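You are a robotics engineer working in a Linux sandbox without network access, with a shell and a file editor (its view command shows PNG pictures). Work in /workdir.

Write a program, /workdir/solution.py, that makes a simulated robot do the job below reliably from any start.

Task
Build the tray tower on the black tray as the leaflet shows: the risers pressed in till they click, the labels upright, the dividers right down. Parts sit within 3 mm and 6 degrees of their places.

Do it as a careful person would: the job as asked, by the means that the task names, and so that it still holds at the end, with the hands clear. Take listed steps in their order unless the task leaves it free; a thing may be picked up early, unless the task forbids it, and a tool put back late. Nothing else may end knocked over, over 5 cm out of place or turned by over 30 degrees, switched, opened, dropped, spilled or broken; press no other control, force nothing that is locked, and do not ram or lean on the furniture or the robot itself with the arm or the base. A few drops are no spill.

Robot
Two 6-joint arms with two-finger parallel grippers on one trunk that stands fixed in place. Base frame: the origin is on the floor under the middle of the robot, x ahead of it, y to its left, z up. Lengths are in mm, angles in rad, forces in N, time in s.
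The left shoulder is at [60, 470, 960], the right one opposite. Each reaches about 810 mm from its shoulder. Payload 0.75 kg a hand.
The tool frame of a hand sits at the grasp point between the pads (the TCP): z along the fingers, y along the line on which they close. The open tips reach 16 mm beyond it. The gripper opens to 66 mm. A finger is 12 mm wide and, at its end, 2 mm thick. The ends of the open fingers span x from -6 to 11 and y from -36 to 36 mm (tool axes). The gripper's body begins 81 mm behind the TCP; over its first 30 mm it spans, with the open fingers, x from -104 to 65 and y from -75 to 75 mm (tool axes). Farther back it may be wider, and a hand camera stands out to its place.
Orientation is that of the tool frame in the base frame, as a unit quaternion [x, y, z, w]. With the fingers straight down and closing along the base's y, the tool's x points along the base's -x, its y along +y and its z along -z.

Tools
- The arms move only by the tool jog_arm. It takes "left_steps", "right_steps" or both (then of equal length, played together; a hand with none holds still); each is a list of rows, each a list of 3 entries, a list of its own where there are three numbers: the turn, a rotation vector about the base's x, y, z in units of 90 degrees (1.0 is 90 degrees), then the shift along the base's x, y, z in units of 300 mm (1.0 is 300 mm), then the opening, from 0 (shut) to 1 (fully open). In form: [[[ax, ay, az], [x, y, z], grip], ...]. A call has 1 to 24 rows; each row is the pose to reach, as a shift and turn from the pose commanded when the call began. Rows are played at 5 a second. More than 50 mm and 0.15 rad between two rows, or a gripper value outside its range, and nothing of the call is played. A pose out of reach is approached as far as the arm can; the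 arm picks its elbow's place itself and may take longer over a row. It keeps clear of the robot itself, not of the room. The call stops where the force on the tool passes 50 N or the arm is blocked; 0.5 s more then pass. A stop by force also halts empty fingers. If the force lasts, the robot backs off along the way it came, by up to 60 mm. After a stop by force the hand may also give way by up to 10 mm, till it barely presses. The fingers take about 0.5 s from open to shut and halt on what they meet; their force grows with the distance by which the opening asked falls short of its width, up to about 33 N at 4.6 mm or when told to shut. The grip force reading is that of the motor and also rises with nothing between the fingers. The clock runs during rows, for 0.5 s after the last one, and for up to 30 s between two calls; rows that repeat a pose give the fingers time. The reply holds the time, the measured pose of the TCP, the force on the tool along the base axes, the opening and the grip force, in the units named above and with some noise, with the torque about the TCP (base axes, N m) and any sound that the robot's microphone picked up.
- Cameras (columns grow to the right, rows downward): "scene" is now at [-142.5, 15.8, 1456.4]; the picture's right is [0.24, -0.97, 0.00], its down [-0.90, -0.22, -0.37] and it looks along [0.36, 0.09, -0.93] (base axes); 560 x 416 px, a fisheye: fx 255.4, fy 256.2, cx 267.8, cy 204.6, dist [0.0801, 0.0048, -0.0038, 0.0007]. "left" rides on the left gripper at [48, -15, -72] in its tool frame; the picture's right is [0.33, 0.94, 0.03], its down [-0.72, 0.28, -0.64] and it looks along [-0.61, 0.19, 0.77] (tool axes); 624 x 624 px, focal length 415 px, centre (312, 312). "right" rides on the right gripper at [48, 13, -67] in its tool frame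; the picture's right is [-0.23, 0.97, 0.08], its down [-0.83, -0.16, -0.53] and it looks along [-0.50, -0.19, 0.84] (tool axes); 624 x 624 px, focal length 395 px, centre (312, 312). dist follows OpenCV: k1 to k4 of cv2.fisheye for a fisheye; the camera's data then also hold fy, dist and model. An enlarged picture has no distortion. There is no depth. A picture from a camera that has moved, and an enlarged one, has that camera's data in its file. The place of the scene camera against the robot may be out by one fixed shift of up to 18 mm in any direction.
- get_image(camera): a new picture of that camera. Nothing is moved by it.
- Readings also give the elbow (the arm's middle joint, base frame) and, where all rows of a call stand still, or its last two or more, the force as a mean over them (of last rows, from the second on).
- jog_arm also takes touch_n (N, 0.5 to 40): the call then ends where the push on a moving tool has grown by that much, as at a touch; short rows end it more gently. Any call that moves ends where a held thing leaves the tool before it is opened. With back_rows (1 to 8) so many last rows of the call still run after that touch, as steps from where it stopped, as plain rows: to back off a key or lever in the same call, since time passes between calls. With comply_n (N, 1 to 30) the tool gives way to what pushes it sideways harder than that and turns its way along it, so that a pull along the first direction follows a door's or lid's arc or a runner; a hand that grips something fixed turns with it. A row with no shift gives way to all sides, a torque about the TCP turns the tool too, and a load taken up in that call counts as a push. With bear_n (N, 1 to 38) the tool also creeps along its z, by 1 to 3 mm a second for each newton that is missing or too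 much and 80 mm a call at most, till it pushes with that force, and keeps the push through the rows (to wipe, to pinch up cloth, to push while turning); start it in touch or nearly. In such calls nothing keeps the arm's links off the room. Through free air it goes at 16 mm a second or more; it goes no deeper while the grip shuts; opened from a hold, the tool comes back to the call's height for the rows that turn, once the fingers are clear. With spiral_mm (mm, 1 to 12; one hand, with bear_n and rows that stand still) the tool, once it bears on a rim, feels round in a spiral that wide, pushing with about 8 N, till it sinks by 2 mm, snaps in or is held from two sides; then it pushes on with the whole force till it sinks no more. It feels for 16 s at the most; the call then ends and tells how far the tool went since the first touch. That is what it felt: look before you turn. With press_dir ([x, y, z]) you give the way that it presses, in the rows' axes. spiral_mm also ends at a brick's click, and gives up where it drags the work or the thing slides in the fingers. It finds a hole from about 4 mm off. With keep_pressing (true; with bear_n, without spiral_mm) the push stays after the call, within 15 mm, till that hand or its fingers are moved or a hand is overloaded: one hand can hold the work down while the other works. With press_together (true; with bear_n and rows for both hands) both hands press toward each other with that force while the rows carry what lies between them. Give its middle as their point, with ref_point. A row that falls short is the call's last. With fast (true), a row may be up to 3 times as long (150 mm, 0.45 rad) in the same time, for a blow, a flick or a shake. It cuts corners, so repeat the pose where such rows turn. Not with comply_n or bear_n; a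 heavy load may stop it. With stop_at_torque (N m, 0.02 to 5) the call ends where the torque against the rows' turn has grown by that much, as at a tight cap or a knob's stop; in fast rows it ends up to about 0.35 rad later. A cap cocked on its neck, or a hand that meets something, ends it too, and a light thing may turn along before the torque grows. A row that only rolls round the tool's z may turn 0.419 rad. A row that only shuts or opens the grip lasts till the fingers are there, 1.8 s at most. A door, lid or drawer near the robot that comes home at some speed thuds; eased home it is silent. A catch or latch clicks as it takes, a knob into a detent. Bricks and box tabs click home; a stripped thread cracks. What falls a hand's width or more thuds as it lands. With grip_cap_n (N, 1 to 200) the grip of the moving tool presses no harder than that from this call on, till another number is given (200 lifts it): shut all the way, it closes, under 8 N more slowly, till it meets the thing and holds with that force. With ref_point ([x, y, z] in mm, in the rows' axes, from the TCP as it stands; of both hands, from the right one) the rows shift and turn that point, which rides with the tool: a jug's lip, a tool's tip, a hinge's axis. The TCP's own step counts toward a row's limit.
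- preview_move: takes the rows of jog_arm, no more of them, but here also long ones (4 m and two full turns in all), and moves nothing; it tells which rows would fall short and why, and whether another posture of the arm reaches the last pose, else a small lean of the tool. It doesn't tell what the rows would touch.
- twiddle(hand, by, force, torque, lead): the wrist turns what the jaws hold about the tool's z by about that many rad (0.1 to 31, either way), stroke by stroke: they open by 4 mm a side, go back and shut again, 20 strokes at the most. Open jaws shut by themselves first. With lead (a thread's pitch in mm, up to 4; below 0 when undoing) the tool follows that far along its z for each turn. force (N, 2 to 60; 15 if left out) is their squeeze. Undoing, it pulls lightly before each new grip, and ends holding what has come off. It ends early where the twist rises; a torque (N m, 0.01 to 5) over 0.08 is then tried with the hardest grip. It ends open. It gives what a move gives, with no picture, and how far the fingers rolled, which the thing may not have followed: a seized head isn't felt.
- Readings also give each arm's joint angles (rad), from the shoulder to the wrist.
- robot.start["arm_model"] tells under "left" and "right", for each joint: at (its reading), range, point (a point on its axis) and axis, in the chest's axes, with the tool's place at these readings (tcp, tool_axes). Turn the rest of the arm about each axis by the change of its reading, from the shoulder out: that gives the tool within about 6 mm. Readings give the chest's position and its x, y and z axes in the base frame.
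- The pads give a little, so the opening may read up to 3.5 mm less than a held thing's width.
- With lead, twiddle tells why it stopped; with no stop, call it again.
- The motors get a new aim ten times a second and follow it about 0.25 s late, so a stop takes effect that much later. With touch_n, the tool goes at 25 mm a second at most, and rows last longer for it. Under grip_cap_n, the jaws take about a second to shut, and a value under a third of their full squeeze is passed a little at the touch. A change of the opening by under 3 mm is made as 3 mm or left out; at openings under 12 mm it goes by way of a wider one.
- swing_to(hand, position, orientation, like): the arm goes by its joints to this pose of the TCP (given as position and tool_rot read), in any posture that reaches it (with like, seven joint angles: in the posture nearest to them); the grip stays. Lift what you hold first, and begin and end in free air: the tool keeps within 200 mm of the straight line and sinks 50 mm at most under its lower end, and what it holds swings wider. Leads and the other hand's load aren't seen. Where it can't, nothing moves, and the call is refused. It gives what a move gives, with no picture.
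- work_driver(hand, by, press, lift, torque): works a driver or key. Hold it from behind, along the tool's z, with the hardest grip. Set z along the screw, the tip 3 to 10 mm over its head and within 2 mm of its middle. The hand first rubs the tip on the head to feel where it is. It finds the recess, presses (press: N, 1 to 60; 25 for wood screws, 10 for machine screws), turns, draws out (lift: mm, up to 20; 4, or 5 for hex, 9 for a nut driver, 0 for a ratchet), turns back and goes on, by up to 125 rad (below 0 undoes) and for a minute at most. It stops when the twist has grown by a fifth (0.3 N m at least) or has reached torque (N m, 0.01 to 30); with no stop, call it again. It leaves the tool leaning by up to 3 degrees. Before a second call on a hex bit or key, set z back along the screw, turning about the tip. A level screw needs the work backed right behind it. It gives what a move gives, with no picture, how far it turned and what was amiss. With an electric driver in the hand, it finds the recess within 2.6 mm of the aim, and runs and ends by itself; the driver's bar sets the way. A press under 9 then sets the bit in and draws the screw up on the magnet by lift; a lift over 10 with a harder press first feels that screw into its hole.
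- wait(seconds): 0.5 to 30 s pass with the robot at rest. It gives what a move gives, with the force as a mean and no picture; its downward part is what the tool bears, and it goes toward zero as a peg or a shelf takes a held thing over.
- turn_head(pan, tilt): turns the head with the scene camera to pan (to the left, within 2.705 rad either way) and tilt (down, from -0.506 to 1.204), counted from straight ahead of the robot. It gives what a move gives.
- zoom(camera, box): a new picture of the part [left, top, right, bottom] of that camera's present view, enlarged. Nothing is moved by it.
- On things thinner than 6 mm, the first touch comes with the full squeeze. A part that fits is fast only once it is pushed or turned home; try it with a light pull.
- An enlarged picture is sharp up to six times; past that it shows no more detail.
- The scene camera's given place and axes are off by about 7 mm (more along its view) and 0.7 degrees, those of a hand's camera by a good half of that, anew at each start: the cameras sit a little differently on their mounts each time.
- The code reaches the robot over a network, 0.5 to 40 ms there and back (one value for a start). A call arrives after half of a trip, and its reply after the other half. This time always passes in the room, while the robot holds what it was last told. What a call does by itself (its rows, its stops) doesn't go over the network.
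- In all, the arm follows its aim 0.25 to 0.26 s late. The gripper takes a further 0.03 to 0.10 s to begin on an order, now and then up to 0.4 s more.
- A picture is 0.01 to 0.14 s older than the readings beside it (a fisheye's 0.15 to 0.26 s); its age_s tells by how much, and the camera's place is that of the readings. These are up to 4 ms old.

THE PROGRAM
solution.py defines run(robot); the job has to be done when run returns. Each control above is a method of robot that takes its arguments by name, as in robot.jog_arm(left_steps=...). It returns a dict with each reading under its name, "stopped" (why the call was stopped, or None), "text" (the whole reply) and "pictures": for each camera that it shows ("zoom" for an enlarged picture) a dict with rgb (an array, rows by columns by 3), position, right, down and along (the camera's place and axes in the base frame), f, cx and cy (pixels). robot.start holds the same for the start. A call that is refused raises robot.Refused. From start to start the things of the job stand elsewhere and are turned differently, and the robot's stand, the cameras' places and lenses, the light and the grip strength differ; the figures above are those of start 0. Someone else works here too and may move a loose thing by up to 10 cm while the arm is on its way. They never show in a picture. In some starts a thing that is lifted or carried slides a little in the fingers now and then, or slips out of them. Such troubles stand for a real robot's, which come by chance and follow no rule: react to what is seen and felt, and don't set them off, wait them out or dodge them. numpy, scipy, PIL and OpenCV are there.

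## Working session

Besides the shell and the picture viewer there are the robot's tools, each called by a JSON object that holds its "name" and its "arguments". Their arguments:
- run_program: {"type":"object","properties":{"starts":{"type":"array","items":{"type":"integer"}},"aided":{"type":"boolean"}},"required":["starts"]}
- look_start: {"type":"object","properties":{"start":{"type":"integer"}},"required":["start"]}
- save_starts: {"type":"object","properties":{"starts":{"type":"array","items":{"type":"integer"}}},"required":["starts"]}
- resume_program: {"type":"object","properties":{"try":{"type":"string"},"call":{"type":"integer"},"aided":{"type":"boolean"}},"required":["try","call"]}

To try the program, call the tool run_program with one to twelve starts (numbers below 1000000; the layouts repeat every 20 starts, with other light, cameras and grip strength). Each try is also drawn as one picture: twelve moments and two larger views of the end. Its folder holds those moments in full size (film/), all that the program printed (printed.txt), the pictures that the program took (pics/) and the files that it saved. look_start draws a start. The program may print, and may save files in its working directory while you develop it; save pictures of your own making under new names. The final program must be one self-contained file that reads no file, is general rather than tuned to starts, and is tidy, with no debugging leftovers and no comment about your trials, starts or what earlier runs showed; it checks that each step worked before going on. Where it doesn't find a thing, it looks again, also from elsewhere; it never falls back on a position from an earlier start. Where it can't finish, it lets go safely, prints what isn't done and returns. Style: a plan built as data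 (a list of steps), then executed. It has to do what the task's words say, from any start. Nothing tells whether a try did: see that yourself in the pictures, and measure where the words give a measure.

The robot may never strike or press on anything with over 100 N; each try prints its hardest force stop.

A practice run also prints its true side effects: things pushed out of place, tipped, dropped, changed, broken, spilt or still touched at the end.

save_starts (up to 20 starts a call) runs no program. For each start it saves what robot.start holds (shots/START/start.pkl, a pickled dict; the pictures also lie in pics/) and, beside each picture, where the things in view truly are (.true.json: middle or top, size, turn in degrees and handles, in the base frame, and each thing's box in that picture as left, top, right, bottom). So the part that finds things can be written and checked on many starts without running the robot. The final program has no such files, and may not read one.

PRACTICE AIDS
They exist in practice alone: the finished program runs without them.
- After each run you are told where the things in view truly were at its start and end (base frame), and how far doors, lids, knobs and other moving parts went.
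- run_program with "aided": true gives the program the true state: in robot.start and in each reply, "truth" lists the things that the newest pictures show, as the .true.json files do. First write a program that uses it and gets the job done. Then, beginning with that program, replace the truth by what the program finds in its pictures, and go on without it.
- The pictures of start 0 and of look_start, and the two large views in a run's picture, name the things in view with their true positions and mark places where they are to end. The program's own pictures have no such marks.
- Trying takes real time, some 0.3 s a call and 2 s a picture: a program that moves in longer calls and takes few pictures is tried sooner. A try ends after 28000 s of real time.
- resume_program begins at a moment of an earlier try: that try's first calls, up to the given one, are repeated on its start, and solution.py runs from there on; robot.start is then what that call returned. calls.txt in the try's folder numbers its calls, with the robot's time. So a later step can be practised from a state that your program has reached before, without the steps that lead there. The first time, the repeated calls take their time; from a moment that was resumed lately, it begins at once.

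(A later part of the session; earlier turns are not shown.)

```bash
cd /workdir && wc -l src/* && cat build.sh
```

```text
  194 src/a_geom.py
  123 src/b_shapes.py
   78 src/base0.py
  290 src/c_vision.py
   60 src/d_kin.py
  184 src/e_world.py
  192 src/f_arm.py
   75 src/g_kit.py
  212 src/h_bench.py
  195 src/i_plan.py
   18 src/k_job.py
   49 src/z_dev.py
 1670 total
#!/bin/bash
# usage: build.sh [extra files...]   (no args = final build)
cd /workdir; cat src/[a-y]_*.py "$@" > solution.py; python -m py_compile solution.py && wc -l solution.py
```

```bash
cd /workdir && cat src/a_geom.py src/b_shapes.py
```

```text
from collections import namedtuple
from copy import copy
from itertools import permutations, product

import cv2
import numpy as np
from scipy.sparse.csgraph import dijkstra
from scipy.spatial import ConvexHull, KDTree
from scipy.spatial.transform import Rotation

DEG = np.pi / 180
X, Y, Z = np.eye(3)
norm = np.linalg.norm
inv = np.linalg.inv


# ---------------------------------------------------------------------------
# Poses: 4 x 4 matrices, lengths in mm
# ---------------------------------------------------------------------------

def pose(rotation=None, position=(0, 0, 0)):
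    out = np.eye(4)
    out[:3, 3] = position
    if rotation is not None:
        out[:3, :3] = rotation
    return out


def rotation_of(vector):
    return cv2.Rodrigues(np.array(vector, float))[0]


def vector_of(rotation):
    return Rotation.from_matrix(rotation).as_rotvec()


def shift(x=0.0, y=0.0, z=0.0):
    return pose(position=(x, y, z))


def turn(axis, angle):
    return pose(rotation_of(axis * angle))


def carry(frame, points):
    """Points given in a frame, in the axes that the frame itself is given in."""
    return np.asarray(points, float) @ frame[:3, :3].T + frame[:3, 3]


def nudged(frame, twist):
    """The frame shifted by twist[:3] and turned about its own origin by twist[3:]."""
    return pose(rotation_of(twist[3:]) @ frame[:3, :3], frame[:3, 3] + twist[:3])


def twist_to(goal, frame):
    """The twist that nudges the frame into the goal."""
    return np.r_[goal[:3, 3] - frame[:3, 3], vector_of(goal[:3, :3] @ frame[:3, :3].T)]


def yaw_of(frame):
    return np.arctan2(frame[1, 0], frame[0, 0])


def lean_of(frame):
    return np.arccos(np.clip(frame[2, 2], -1, 1))


def wrapped(angle):
    return (angle + np.pi) % (2 * np.pi) - np.pi


def unit(vectors):
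    return vectors / np.maximum(norm(vectors, axis=-1, keepdims=True), 1e-12)


# ---------------------------------------------------------------------------
# Shapes: unions of convex solids, with the edges that a camera can see
# ---------------------------------------------------------------------------

def distances(points, planes, counts):
    """A lower bound on each point's distance from solids that have so many of the planes each; negative inside."""
    heights = planes[:, :3] @ points.T + planes[:, 3:]
    return np.maximum.reduceat(heights, np.cumsum(counts) - counts).min(0)


class Shape:
    SPACING = 2.0

    def __init__(self, material):
        self.material = material
        self.solids = []
        self.creases = []
        self.marks = []
        self.flanks = []
        self.wires = []

    def count(self, length):
        return max(1, int(round(length / self.SPACING)))

    def along(self, start, end):
        n = self.count(norm(end - start))
        return start + (np.arange(n)[:, None] + 0.5) / n * (end - start)

    def solid(self, corners):
        corners = np.array(corners, float)
        hull = ConvexHull(corners)
        planes = hull.equations.round(5)
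        self.solids.append((corners, np.unique(planes, axis=0)))
        for face, k in np.argwhere((planes[hull.neighbors] != planes[:, None]).any(2)):
            self.wires.append(self.along(*corners[np.delete(hull.simplices[face], k)]))
        return self

    def line(self, start, end):
        start, end = np.array(start, float), np.array(end, float)
        points = self.along(start, end)
        self.marks.append(np.c_[points, np.tile((end - start) / len(points), (len(points), 1))])

    def ring(self, x, y, z, radius):
        n = self.count(3 * np.pi * radius)
        cos, sin = np.cos(np.arange(n) * 2 * np.pi / n), np.sin(np.arange(n) * 2 * np.pi / n)
        step = 2 * np.pi * radius / n
        self.marks.append(np.c_[x + radius * cos, y + radius * sin, np.full(n, z),
                                -step * sin, step * cos, np.zeros(n)])

    def prism(self, outline, axis, low, high):
        """A convex outline in the other two coordinates, drawn out along an axis."""
        low, high = sorted((low, high))
        lower = np.insert(np.array(outline, float), axis, low, axis=1)
        upper = np.insert(np.array(outline, float), axis, high, axis=1)
        up = np.eye(3)[axis]
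        sides = unit(np.cross(np.roll(lower, -1, 0) - lower, up))
        sides *= np.sign(sides[0] @ (lower[0] - lower.mean(0)))
        for i in range(len(lower)):
            j = (i + 1) % len(lower)
            self.creases += [(lower[i], lower[j], sides[i], -up), (upper[i], upper[j], sides[i], up)]
            if sides[i] @ sides[j] < 0.8:
                self.creases.append((lower[j], upper[j], sides[i], sides[j]))
        return self.solid(np.r_[lower, upper])

    def box(self, x0, x1, y0, y1, z0, z1):
        return self.prism([(x0, y0), (x1, y0), (x1, y1), (x0, y1)], 2, z0, z1)

    def lathe(self, x, y, profile):
        """A convex body of revolution about an upright axis; the profile lists (radius, z)."""
        profile = np.array(profile, float)
        for start, end in zip(profile, profile[1:]):
            samples = self.along(start, end)
            self.flanks.append(np.c_[np.tile((x, y), (len(samples), 1)), samples,
                                     np.tile((end - start) / len(samples), (len(samples), 1))])
        return self.solid([(x + r * np.cos(a), y + r * np.sin(a), z)
                           for r, z in profile for a in np.arange(12) * 30 * DEG])

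    def finish(self):
        """Keeps of the solids' edges what no neighbouring solid covers or continues."""
        self.planes = np.concatenate([planes for _, planes in self.solids])
        self.counts = [len(planes) for _, planes in self.solids]
        edges = [np.zeros((0, 6))] + self.marks
        probes = [np.full((sum(map(len, edges)), 2, 3), 1e6)]
        for start, end, first, second in self.creases:
            points = self.along(start, end)
            edges.append(np.c_[points, np.tile((end - start) / len(points), (len(points), 1))])
            aside = [0.3 * a - 0.1 * unit(b - a * (a @ b)) for a, b in ((first, second), (second, first))]
            probes.append(points[:, None] + np.array(aside))
        self.free = (self.distance(np.concatenate(probes).reshape(-1, 3)) > 0).reshape(-1, 2).all(1)
        self.all_edges = np.concatenate(edges)
        self.edges = self.all_edges[self.free]
        self.flanks = np.concatenate([np.zeros((0, 6))] + self.flanks)
        self.corners = np.concatenate([corners for corners, _ in self.solids])
        self.low, self.high = self.corners.min(0), self.corners.max(0)
        self.middle, self.radius = (self.low + self.high) / 2, norm(self.high - self.low) / 2
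        wires = np.concatenate(self.wires)
        self.wires = wires[np.unique(wires // 4, axis=0, return_index=True)[1]]
        return self

    def distance(self, points):
        return distances(points, self.planes, self.counts)

    def above(self, height):
        """The same shape, sunk so deep in a holder that only its upper edges show."""
        shape = copy(self)
        shape.edges, shape.flanks = self.edges[self.edges[:, 2] >= height], self.flanks[self.flanks[:, 3] >= height]
        return shape

    def contour(self, eye):
        """Edge samples as rows of point and step, with the flanks of round parts as seen from the eye."""
        x, y, r, z, dr, dz = self.flanks.T
        cos = (r + dr / dz * (eye[2] - z)) / np.maximum(np.hypot(eye[0] - x, eye[1] - y), 1e-6)
        bearing = np.arctan2(eye[1] - y, eye[0] - x)
        rows = [self.edges]
        for side in (-1, 1):
            a = bearing + side * np.arccos(np.clip(cos, -1, 1))
            rows.append(np.c_[x + r * np.cos(a), y + r * np.sin(a), z,
                              dr * np.cos(a), dr * np.sin(a), dz][abs(cos) < 0.97])
        return np.concatenate(rows)


# ---------------------------------------------------------------------------
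# The kit and the robot as shapes. The kit's common scale is measured at run time.
# A part's origin is the middle of its foot; x runs along its length, for a tray from front to back.
# ---------------------------------------------------------------------------

HALF_LENGTH, HALF_WIDTH, WALL, FLOOR = 118.0, 88.0, 2.7, 3.0
MEMO_HEIGHT, FRONT_HEIGHT, PEN_HEIGHT = 39.1, 17.2, 31.1
SOCKETS = [(x, y) for x in (85.1, -85.1) for y in (-94.55, 94.55)]
NOTCHES = (56.07, 0.0, -56.07)
PLATE_HEIGHT, PLATE_HALF = 28.0, 1.5
RISER_LENGTH, RISER_RADIUS, PIN_RADIUS, LOWER_SHOULDER, UPPER_SHOULDER = 74.7, 6.55, 3.8, 17.9, 63.7
RACK_HEIGHT = 26.0
RACK_HOLES = [(x, y) for x in (-60.0, -20.0, 20.0, 60.0) for y in (-18.9, 18.9)]


def with_sockets(shape, height):
    for x, y in SOCKETS:
        shape.lathe(x, y, [(8.95, 0), (8.95, height)])
        for z, radius in ((0, 8.95), (height, 8.95), (height - 1, 4.0)):
            shape.ring(x, y, z, radius)
    return shape.finish()


def memo_tray(material):
    shape, front, back = Shape(material), -HALF_LENGTH, HALF_LENGTH
    shape.box(front, back, -HALF_WIDTH, HALF_WIDTH, 0, FLOOR)
    shape.box(back - WALL, back, -HALF_WIDTH, HALF_WIDTH, FLOOR, MEMO_HEIGHT)
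    shape.box(front, front + WALL, WALL - HALF_WIDTH, HALF_WIDTH - WALL, FLOOR, FRONT_HEIGHT)
    shape.box(front - 7, front, -34, 34, 0, FLOOR)
    flank = [(front, FLOOR), (back - WALL, FLOOR), (back - WALL, MEMO_HEIGHT),
             (front + 22.3, MEMO_HEIGHT), (front, FRONT_HEIGHT)]
    for side in (-1, 1):
        shape.prism(flank, 1, side * HALF_WIDTH, side * (HALF_WIDTH - WALL))
        shape.box(front - 3.95, front, side * 30.6, side * 34, FLOOR, 17.5)
        shape.box(front - 7, front - 3.95, side * 24.1, side * 34, FLOOR, 16.3)
    return with_sockets(shape, MEMO_HEIGHT)


def pen_tray():
    shape, length, width = Shape("white"), HALF_LENGTH - WALL, HALF_WIDTH - WALL
    shape.box(-HALF_LENGTH, HALF_LENGTH, -HALF_WIDTH, HALF_WIDTH, 0, FLOOR)
    for side in (-1, 1):
        shape.box(side * HALF_LENGTH, side * length, -HALF_WIDTH, HALF_WIDTH, FLOOR, PEN_HEIGHT)
        shape.box(-length, length, side * HALF_WIDTH, side * width, FLOOR, PEN_HEIGHT)
        for cheek in (-1, 1):
            rib = np.array([(1.85, FLOOR), (5.1, FLOOR), (5.1, 30.2), (3.35, 30.2), (1.85, 26.2)]) * (cheek, 1)
            shape.prism(rib, 0, side * length, side * (length - 5.15))
            for x in NOTCHES:
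                shape.prism(rib + (x, 0), 1, side * width, side * (width - 5.15))
    return with_sockets(shape, PEN_HEIGHT)


def plate(material, length, notches=(), web=(0, PLATE_HEIGHT)):
    """An upright plate; of each notch only the web between two heights is left."""
    shape = Shape(material)
    ends = [-length / 2] + [x + side * 1.85 for x in sorted(notches) for side in (-1, 1)] + [length / 2]
    for i, (start, end) in enumerate(zip(ends, ends[1:])):
        shape.box(start, end, -PLATE_HALF, PLATE_HALF, *(web if i % 2 else (0, PLATE_HEIGHT)))
    return shape.finish()


def riser():
    shape = Shape("steel")
    shape.lathe(0, 0, [(2.9, 0), (3.97, 1.8), (3.97, LOWER_SHOULDER)])
    shape.lathe(0, 0, [(RISER_RADIUS, LOWER_SHOULDER), (RISER_RADIUS, UPPER_SHOULDER)])
    shape.lathe(0, 0, [(PIN_RADIUS, UPPER_SHOULDER), (PIN_RADIUS, 70.6), (2.0, RISER_LENGTH)])
    for z, radius in ((0, 2.9), (LOWER_SHOULDER, RISER_RADIUS), (UPPER_SHOULDER, RISER_RADIUS), (RISER_LENGTH, 2.0)):
        shape.ring(0, 0, z, radius)
    return shape.finish()


def block(length, width, height):
    return Shape("wood").box(-length / 2, length / 2, -width / 2, width / 2, 0, height).finish()


def on_leaflet(right, up):
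    """A point of the leaflet's leaning page, from its lower left corner."""
    return np.array([up * np.sin(32 * DEG), -right, up * np.cos(32 * DEG)])


def leaflet(size):
    page = size * np.array([on_leaflet(right, up) for right in (0, 417) for up in (0, 299)])
    return Shape("white").solid(np.r_[page, page[1::2] * (1, 1, 0)]).finish()


def finger_edges(side):
    """The edges that a hand camera sees of a finger whose tip lies at y = 0 of the tool."""
    shape = Shape("black")
    near_tip, far_tip, near_nail, far_nail, far_root, near_root, back, window, far_sill, near_sill = np.array([
        (7.95, -0.06, 15.79), (-2.09, -0.06, 15.34), (7.66, 1.61, 16.31), (-2.09, 1.61, 15.34),
        (-23.88, 6.11, -44.54), (19.59, 6.11, -44.37), (13.81, 15.2, -14.39),
        (1.57, 1.84, -1.79), (-13.73, 6.11, -44.5), (9.95, 6.11, -44.41)]) * (1, side, 1)
    for start, end in ((near_tip, far_tip), (near_tip, near_nail), (far_tip, far_root), (near_nail, back),
                       (near_tip, near_root), (window, far_sill), (window, near_sill)):
        shape.line(start, end)
    return shape.solid([near_tip, far_tip, near_nail, far_nail, far_root, near_root, back,
                        far_root + (0, side * 8, 0), near_root + (-3, side * 16, 0)]).finish()


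def finger(side):
    shape = Shape("robot")
    shape.solid([(x, side * y, 16.4) for x in (-2.6, 8.5) for y in (-0.4, 2)]
                + [(x, side * y, -60) for x in (-30, 24) for y in (7, 37)])
    shape.solid([(x, side * y, z) for x, z in ((16, -20), (28, -36), (28, -85), (-36, -85), (-30, -60)) for y in (6, 34)])
    return shape.finish()


def palm():
    shape = Shape("robot").box(-45, 28, -64, 64, -115, -81).box(-32, 32, -34, 34, -225, -115)
    return shape.box(-104, -45, -28, 28, -135, -81).box(28, 70, -32, 32, -100, -68).finish()


def limb(half, start, end):
    return Shape("robot").box(-half, half, -half, half, start, end).finish()


def trunk():
    shape = Shape("robot").box(-200, 200, -620, 620, 780, 835)
    for side in (-1, 1):
        shape.lathe(60, side * 470, [(100, 835), (75, 1000)])
    return shape.finish()
```

```bash
cd /workdir && cat src/c_vision.py src/d_kin.py
```

```text
# ---------------------------------------------------------------------------
# Pictures, and fitting shapes to their edges
# ---------------------------------------------------------------------------

# Weights on log red, green and blue that are higher on a material than around it.
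TINTS = {
    "black": (-0.33, -0.34, -0.33),
    "blue": (-1.0, 0.0, 1.0),
    "red": (1.0, -1.0, 0.0),
    "green": (-1.0, 1.0, 0.0),
    "teal": (-1.0, 0.7, 0.3),
    "orange": (1.1, -0.7, -0.3),
    "wood": (1.0, 0.0, -1.0),
}

# Bounds on a material's log brightness, log red over green and log blue over green, against the table's.
COLOURS = {
    "black": ((-3.0, -0.25, -0.12), (-0.7, 0.2, 0.3)),
    "white": ((-0.45, -0.12, -0.12), (0.6, 0.12, 0.15)),
    "steel": ((-1.3, -0.25, -0.25), (0.3, 0.25, 0.35)),
    "blue": ((-3.0, -2.0, 0.3), (0.5, -0.15, 2.0)),
    "red": ((-3.0, 0.5, -0.45), (0.5, 3.0, 0.6)),
    "green": ((-3.0, -2.0, -2.0), (0.5, -0.2, -0.1)),
    "teal": ((-3.0, -2.0, -0.35), (0.5, -0.17, 0.35)),
    "orange": ((-3.0, 0.33, -3.0), (0.5, 1.3, -0.2)),
    "wood": ((-1.5, 0.07, -0.7), (0.3, 0.38, -0.15)),
}


class View:
    """An undistorted picture with its camera's data and its edges."""
    BINS = 16

    def __init__(self, picture):
        self.rgb = np.asarray(picture["rgb"])
        self.size = np.array(self.rgb.shape[1::-1])
        self.focal = float(picture["f"])
        self.centre = np.array([picture["cx"], picture["cy"]]) - 0.5
        axes = np.c_[picture["right"], picture["down"], picture["along"]]
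        self.stated = pose(Rotation.from_matrix(axes).as_matrix(), picture["position"])
        self.fine = cv2.GaussianBlur(self.rgb.astype(np.float32), (0, 0), 0.6)
        self.soft = cv2.GaussianBlur(self.rgb.astype(np.float32), (0, 0), 1.0)
        self.logs = np.log(self.soft + 12)
        self.grain = max(0.15, float(np.median(norm(np.diff(self.fine[::3], axis=1), axis=2))))
        self.maps = {}

    def project(self, points):
        return points[..., :2] / np.maximum(points[..., 2:], 1.0) * self.focal + self.centre

    def rays(self, pixels):
        return np.c_[(pixels - self.centre) / self.focal, np.ones(len(pixels))]

    def inside(self, pixels, margin=0):
        return ((pixels >= margin) & (pixels <= self.size - 1 - margin)).all(-1)

    @staticmethod
    def sample(image, pixels):
        grid = pixels.reshape(len(pixels), -1, 2).astype(np.float32)
        values = cv2.remap(image, grid, None, cv2.INTER_LINEAR, borderMode=cv2.BORDER_REPLICATE)
        return values.reshape(pixels.shape[:-1] + image.shape[2:])

    def mask(self, material, table):
        """The pixels that may show a material, given the table's colour."""
        red, green, blue = np.moveaxis(np.log((self.soft + 4) / (table + 4)), 2, 0)
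        traits = np.dstack([(red + green + blue) / 3, red - green, blue - green])
        return cv2.inRange(traits, *COLOURS[material])

    def edge_distances(self, material):
        """For each direction, every pixel's distance to the next edge that bounds the material that way.

        Without a material any edge counts, whichever of its sides is the brighter.
        """
        if material not in self.maps:
            image = self.logs @ np.float32(TINTS[material])[:, None] if material else np.sqrt(self.soft + 12)
            gx, gy = (cv2.Sobel(image, cv2.CV_32F, *order, scale=1 / 8).reshape(image.shape)
                      for order in ((1, 0), (0, 1)))
            best = (gx * gx + gy * gy).argmax(2)[..., None]
            gx, gy = (np.take_along_axis(g, best, 2)[..., 0] for g in (gx, gy))
            floor = max(0.015 if material else 0.04, 2.0 * np.median(np.hypot(gx, gy)[::3, ::3]))
            edges = cv2.Canny(np.int16(gx * 50 / floor), np.int16(gy * 50 / floor), 50, 100, L2gradient=True)
            rows, columns = np.nonzero(edges)
            facing = np.arctan2(gy[rows, columns], gx[rows, columns])
            planes = []
            for k in range(self.BINS if material else self.BINS // 2):
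                agree = np.cos(facing - k * 2 * np.pi / self.BINS)
                chosen = (agree if material else abs(agree)) > np.cos(22 * DEG)
                blank = np.ones(edges.shape, np.uint8)
                blank[rows[chosen], columns[chosen]] = 0
                far = cv2.distanceTransform(blank, cv2.DIST_L2, 3)
                planes.append(np.pad(np.uint8(np.minimum(far, 127) * 2)[1:-1, 1:-1], 1, constant_values=255))
            self.maps[material] = np.array(planes)
        return self.maps[material]


def first_hits(view, shapes, frames, pixels):
    """For each pixel the depth and index of the first shape on its ray, -1 where there is none."""
    rays = view.rays(pixels)
    depth, owner = np.full(len(rays), np.inf), np.full(len(rays), -1)

    def within(corners, chosen):
        if corners[:, 2].max() < 1:
            return chosen[:0]
        if corners[:, 2].min() < 1:
            return chosen
        box, at = view.project(corners), pixels[chosen]
        return chosen[((at >= box.min(0)) & (at <= box.max(0))).all(1)]

    for index, (shape, frame) in enumerate(zip(shapes, frames)):
        near = within(carry(frame, shape.corners), np.arange(len(rays)))
        if not len(near):
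            continue
        back = inv(frame)
        for corners, planes in shape.solids:
            chosen = within(carry(frame, corners), near)
            if not len(chosen):
                continue
            slope = (planes[:, :3] @ back[:3, :3]) @ rays[chosen].T + 1e-12
            cut = -(planes[:, :3] @ back[:3, 3] + planes[:, 3] + 0.05)[:, None] / slope
            enter = np.where(slope < 0, cut, -np.inf).max(0)
            hit = (enter < np.where(slope > 0, cut, np.inf).min(0)) & (enter > 0) & (enter < depth[chosen])
            depth[chosen[hit]], owner[chosen[hit]] = enter[hit], index
    return depth, owner


class Sight:
    """What one picture should show: shapes, of which the first few are matched and the rest only hide them.

    arrange(x) gives the shapes' frames in the camera's axes for the unknowns x.
    """

    def __init__(self, view, shapes, arrange, matched):
        self.view, self.shapes, self.arrange, self.matched = view, shapes, arrange, matched

    def select(self, x, most=2500):
        """Chooses the edge samples that are in plain view."""
        view, frames = self.view, self.arrange(x)
        rows = [shape.contour(inv(frame)[:3, 3]) for shape, frame in zip(self.shapes[:self.matched], frames)]
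        self.owner = np.concatenate([np.full(len(r), i) for i, r in enumerate(rows)])
        self.rows = np.concatenate(rows)
        self.sign = np.ones(len(self.rows))
        points, pixels, normals, lengths = self.image_of(frames)
        keep = np.nonzero((points[:, 2] > 15) & view.inside(pixels, 4) & (lengths > 0.25))[0]
        stride = 1 + len(keep) // most
        keep = keep[::stride]
        keep = keep[first_hits(view, self.shapes, frames, pixels[keep])[0] > points[keep, 2] - 0.4]
        beside = np.r_[pixels[keep] + 1.2 * normals[keep], pixels[keep] - 1.2 * normals[keep]]
        materials = np.array([shape.material for shape in self.shapes] + [""])
        ahead, behind = materials[first_hits(view, self.shapes, frames, beside)[1]].reshape(2, -1)
        self.rows, self.owner = self.rows[keep], self.owner[keep]
        own = materials[self.owner]
        self.outline = (ahead == own) != (behind == own)
        self.sign = np.where(ahead == own, 1.0, -1.0)
        other = np.where(ahead == own, behind, ahead)
        tinted = self.outline & np.isin(own, list(TINTS)) & ~np.isin(other, ("steel", "robot"))
        self.tint = np.where(tinted, own, "")
        self.length = np.minimum(lengths[keep], 8.0) * stride
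        self.weight = self.length * np.where(self.outline | (own == "white"), 1.0, 0.4)

    def placed(self, frames):
        frames = np.array(frames[:self.matched])[self.owner]
        return np.einsum("nij,nj->ni", frames[:, :3, :3], self.rows[:, :3]) + frames[:, :3, 3], frames

    def image_of(self, frames):
        points, each = self.placed(frames)
        pixels = self.view.project(points)
        steps = np.einsum("nij,nj->ni", each[:, :3, :3], self.rows[:, 3:6])
        steps = (self.view.project(points + 0.01 * steps) - pixels) * 100
        return points, pixels, unit(steps[:, ::-1] * (-1, 1)) * self.sign[:, None], norm(steps, axis=1)

    def linearise(self, x):
        _, self.pixels, self.normals, _ = self.image_of(self.arrange(x))
        moved = [self.view.project(self.placed(self.arrange(x + step))[0]) for step in np.eye(len(x)) * 1e-3]
        self.motion = (np.stack(moved, -1) - self.pixels[..., None]) * 1e3

    def closeness(self, places, tolerance):
        """The weight of the samples that lie near a fitting edge, for each of many guesses.

        places(chosen, axis) gives a pixel coordinate for each guess and each chosen sample.
        """
        view, total = self.view, 0.0
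        worth = np.float32(1 / (1 + (np.arange(256) / 2 / tolerance) ** 2))
        worth[255] = 0.25
        stride = max(1, len(self.rows) // 250)
        for material in np.unique(self.tint):
            chosen = np.nonzero(self.tint == material)[0][::stride]
            maps = view.edge_distances(material)
            facing = np.arctan2(self.normals[chosen, 1], self.normals[chosen, 0])
            index = np.int32(np.round(facing * view.BINS / (2 * np.pi))) % len(maps)
            for axis in (1, 0):
                at = np.clip(places(chosen, axis) + 0.5, 0, int(view.size[axis]) - 1)
                index = index * np.int32(view.size[axis]) + at.astype(np.int32)
            total = total + worth.take(maps.take(index)) @ np.float32(self.weight[chosen]) * stride
        return total

    def stepped(self, steps):
        """The places of the samples after small steps in the unknowns."""
        steps, motion, pixels = np.float32(steps), np.float32(self.motion), np.float32(self.pixels)
        return lambda chosen, axis: steps @ motion[chosen, axis].T + pixels[chosen, axis]

    def shifted(self, shifts):
        """The places of the samples after shifts of any size along the camera's axes."""
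        points, _, self.normals, _ = self.image_of(self.arrange(None))
        points = np.float32(points.T)[:, None] + np.float32(shifts.T)[:, :, None]
        pixels = points[:2] / points[2] * self.view.focal + np.float32(self.view.centre)[:, None, None]
        return lambda chosen, axis: pixels[axis][:, chosen]

    def match(self, tolerance):
        """For each sample, how far along its normal the picture's edge lies and how clear that edge is."""
        view, reach = self.view, np.arange(-5.0, 5.01, 0.5)
        across = self.pixels[:, None] + reach[:, None] * self.normals[:, None]
        along = (self.normals[:, ::-1] * (-1, 1))[:, None]
        profile = np.mean([view.sample(view.fine, across + k * along) for k in (-2, -1, 0, 1, 2)], axis=0)
        slope = norm(profile[:, 3:] - profile[:, :-3], axis=2) / 1.5
        rise = np.log((profile[:, 3:] + 12) / (profile[:, :-3] + 12))
        fitting = np.ones(slope.shape, bool)
        for material in set(self.tint) - {""}:
            fitting[self.tint == material] = rise[self.tint == material] @ TINTS[material] > 0
        before, at, after = slope[:, :-2], slope[:, 1:-1], slope[:, 2:]
        offsets = reach[2:-3] + 0.25 + 0.25 * (after - before) / np.maximum(2 * at - before - after, 1e-6)
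        clear = at ** 2 / (at ** 2 + (1.2 * view.grain + 1.0) ** 2)
        clear *= (at >= before) & (at > after) & fitting[:, 1:-1]
        best = (clear * at ** 0.5 / (1 + (offsets / tolerance) ** 2)).argmax(1)[:, None]
        self.clear = np.take_along_axis(clear, best, 1)[:, 0]
        self.offset = np.clip(np.take_along_axis(offsets, best, 1)[:, 0], -5, 5)


class Fit:
    """The unknowns x, standard normal beforehand, that lay the shapes of the sights on the pictures' edges."""
    TRUST = 80.0

    def __init__(self, sights, size, tries=1500, start=None):
        self.x = np.zeros(size) if start is None else np.array(start, float)
        self.covariance, self.support, self.seen = np.eye(size), 0.0, 0.0
        self.sights = sights
        if tries and self.prepare():
            self.search(tries)
        if self.prepare():
            self.refine()

    def prepare(self):
        for sight in self.sights:
            sight.select(self.x)
        self.sights = [sight for sight in self.sights if len(sight.rows) > 4]
        for sight in self.sights:
            sight.linearise(self.x)
        return bool(self.sights)

    def search(self, tries):
        """Draws guesses at random and scatters the best of them again, ever more narrowly."""
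        random, size = np.random.default_rng(0), len(self.x)
        total = sum(sight.weight.sum() for sight in self.sights)
        metric = sum(np.einsum("n,nai,naj->ij", s.weight, s.motion, s.motion) for s in self.sights) / total
        gains, axes = np.linalg.eigh(metric)
        gains = np.sqrt(np.maximum(gains, 1e-9))
        steps = np.r_[np.zeros((1, size)), random.normal(size=(2 * tries, size)) * 1.2]
        spread = max(gains.max() / 3, 1.5)
        while True:
            score = sum(s.closeness(s.stepped(steps), np.clip(spread, 1.2, 8.0)) for s in self.sights) / total
            best = steps[np.argsort(0.5 * ((steps + self.x) ** 2).sum(1) - self.TRUST * score)[:30]]
            if spread < 0.7:
                break
            spread *= 0.7
            scatter = random.normal(size=(tries // 2, size)) * np.minimum(spread / gains, 0.5)
            steps = np.r_[best, best[np.arange(len(scatter)) % len(best)] + scatter @ axes.T]
        self.x = self.x + best[0]

    def refine(self):
        for tolerance in (2.0, 1.3, 1.0, 0.8):
            slopes, offsets, weights = [], [], []
            for sight in self.sights:
                if tolerance < 2:
                    sight.linearise(self.x)
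                sight.match(1.5 * tolerance)
                slopes.append(np.einsum("na,nai->ni", sight.normals, sight.motion))
                offsets.append(sight.offset)
                weights.append(sight.weight * sight.clear / (8 + sight.weight.sum() / 300))
            slopes, offsets, weights = map(np.concatenate, (slopes, offsets, weights))
            step = np.zeros(len(self.x))
            for _ in range(4):
                robust = weights / (1 + ((offsets - slopes @ step) / tolerance) ** 2) ** 2
                self.covariance = inv(np.eye(len(step)) + (slopes.T * robust) @ slopes)
                step = self.covariance @ ((slopes.T * robust) @ offsets - self.x)
            self.x = self.x + step
        for sight in self.sights:
            left = sight.offset - np.einsum("na,nai->ni", sight.normals, sight.motion) @ step
            sight.found = (abs(left) < 1.0) & (sight.clear > 0.5)
        self.seen = sum(sight.weight.sum() for sight in self.sights)
        self.support = sum(sight.weight @ sight.found for sight in self.sights) / self.seen


# ---------------------------------------------------------------------------
# Kinematics of one arm
# ---------------------------------------------------------------------------

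class Chain:
    """Six joints: swing, shoulder, elbow, forearm roll, wrist and tool roll, counted alike for both arms."""
    AXES = np.array([Z, Y, Y, Z, Y, Z])
    MOVING = [0, 1, 3, 4, 5, 6]

    def __init__(self, model, chest):
        points = np.array(model["point"]) + chest
        self.shoulder = points[1]
        self.forearm = norm(points[5] - points[3])
        self.hand = norm(np.array(model["tcp"]) + chest - points[5])
        stated = np.array(model["axis"])[self.MOVING]
        rotation, self.signs = np.eye(3), np.ones(6)
        for j, angle in enumerate(np.array(model["at"])[self.MOVING]):
            self.signs[j] = np.sign(stated[j] @ rotation @ self.AXES[j])
            rotation = rotation @ rotation_of(self.AXES[j] * angle * self.signs[j])
            if j == 1:
                self.upper = (rotation.T @ (points[3] - points[1])) * (1, 0, 1)
        self.crank = np.arctan2(self.upper[0], self.upper[2])
        self.limits = np.sort(np.array(model["range"])[self.MOVING] * self.signs[:, None])
        self.links = np.array([0 * Z, self.upper, self.forearm * Z, 0 * Z, 0 * Z, self.hand * Z])

    def forward(self, angles):
        """The tool's pose, and each joint's place and axis."""
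        rotation, point, points, axes = np.eye(3), self.shoulder, [], []
        for axis, angle, link in zip(self.AXES, angles, self.links):
            points.append(point)
            axes.append(rotation @ axis)
            rotation = rotation @ rotation_of(axis * angle)
            point = point + rotation @ link
        return pose(rotation, point), np.array(points), np.array(axes)

    def jacobian(self, angles):
        tool, points, axes = self.forward(angles)
        return np.c_[np.cross(axes, tool[:3, 3] - points), axes].T

    def inverse(self, tool):
        """Joint angles with the elbow up, for a pose or an array of them; out of reach, those of the straight arm."""
        x, y, z = np.moveaxis(tool[..., :3, 3] - self.hand * tool[..., :3, 2] - self.shoulder, -1, 0)
        upper, square = norm(self.upper), x * x + y * y + z * z
        bend = np.arccos(np.clip((square - upper ** 2 - self.forearm ** 2) / (2 * upper * self.forearm), -1, 1))
        lift = np.arctan2(self.forearm * np.sin(bend), upper + self.forearm * np.cos(bend))
        swing, shoulder, elbow = np.arctan2(y, x), np.arctan2(np.hypot(x, y), z) - lift - self.crank, bend + self.crank
        x, y, z = np.moveaxis(tool[..., :3, :3], (-2, -1), (0, 1))
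        x, y = x * np.cos(swing) + y * np.sin(swing), y * np.cos(swing) - x * np.sin(swing)
        pitch = shoulder + elbow
        x, z = x * np.cos(pitch) - z * np.sin(pitch), z * np.cos(pitch) + x * np.sin(pitch)
        return np.stack([swing, shoulder, elbow, np.arctan2(y[2], x[2]),
                         np.arccos(np.clip(z[2], -1, 1)), np.arctan2(z[1], -z[0])], -1)

    def limbs(self, angles):
        """Frames at the shoulder and the elbow, with z along the upper arm and the forearm."""
        _, points, axes = self.forward(angles)
        return [pose(np.c_[np.cross(axes[1], along), axes[1], along], point)
                for point, along in zip(points[1:3], unit(np.diff(points[1:4], axis=0)))]
```

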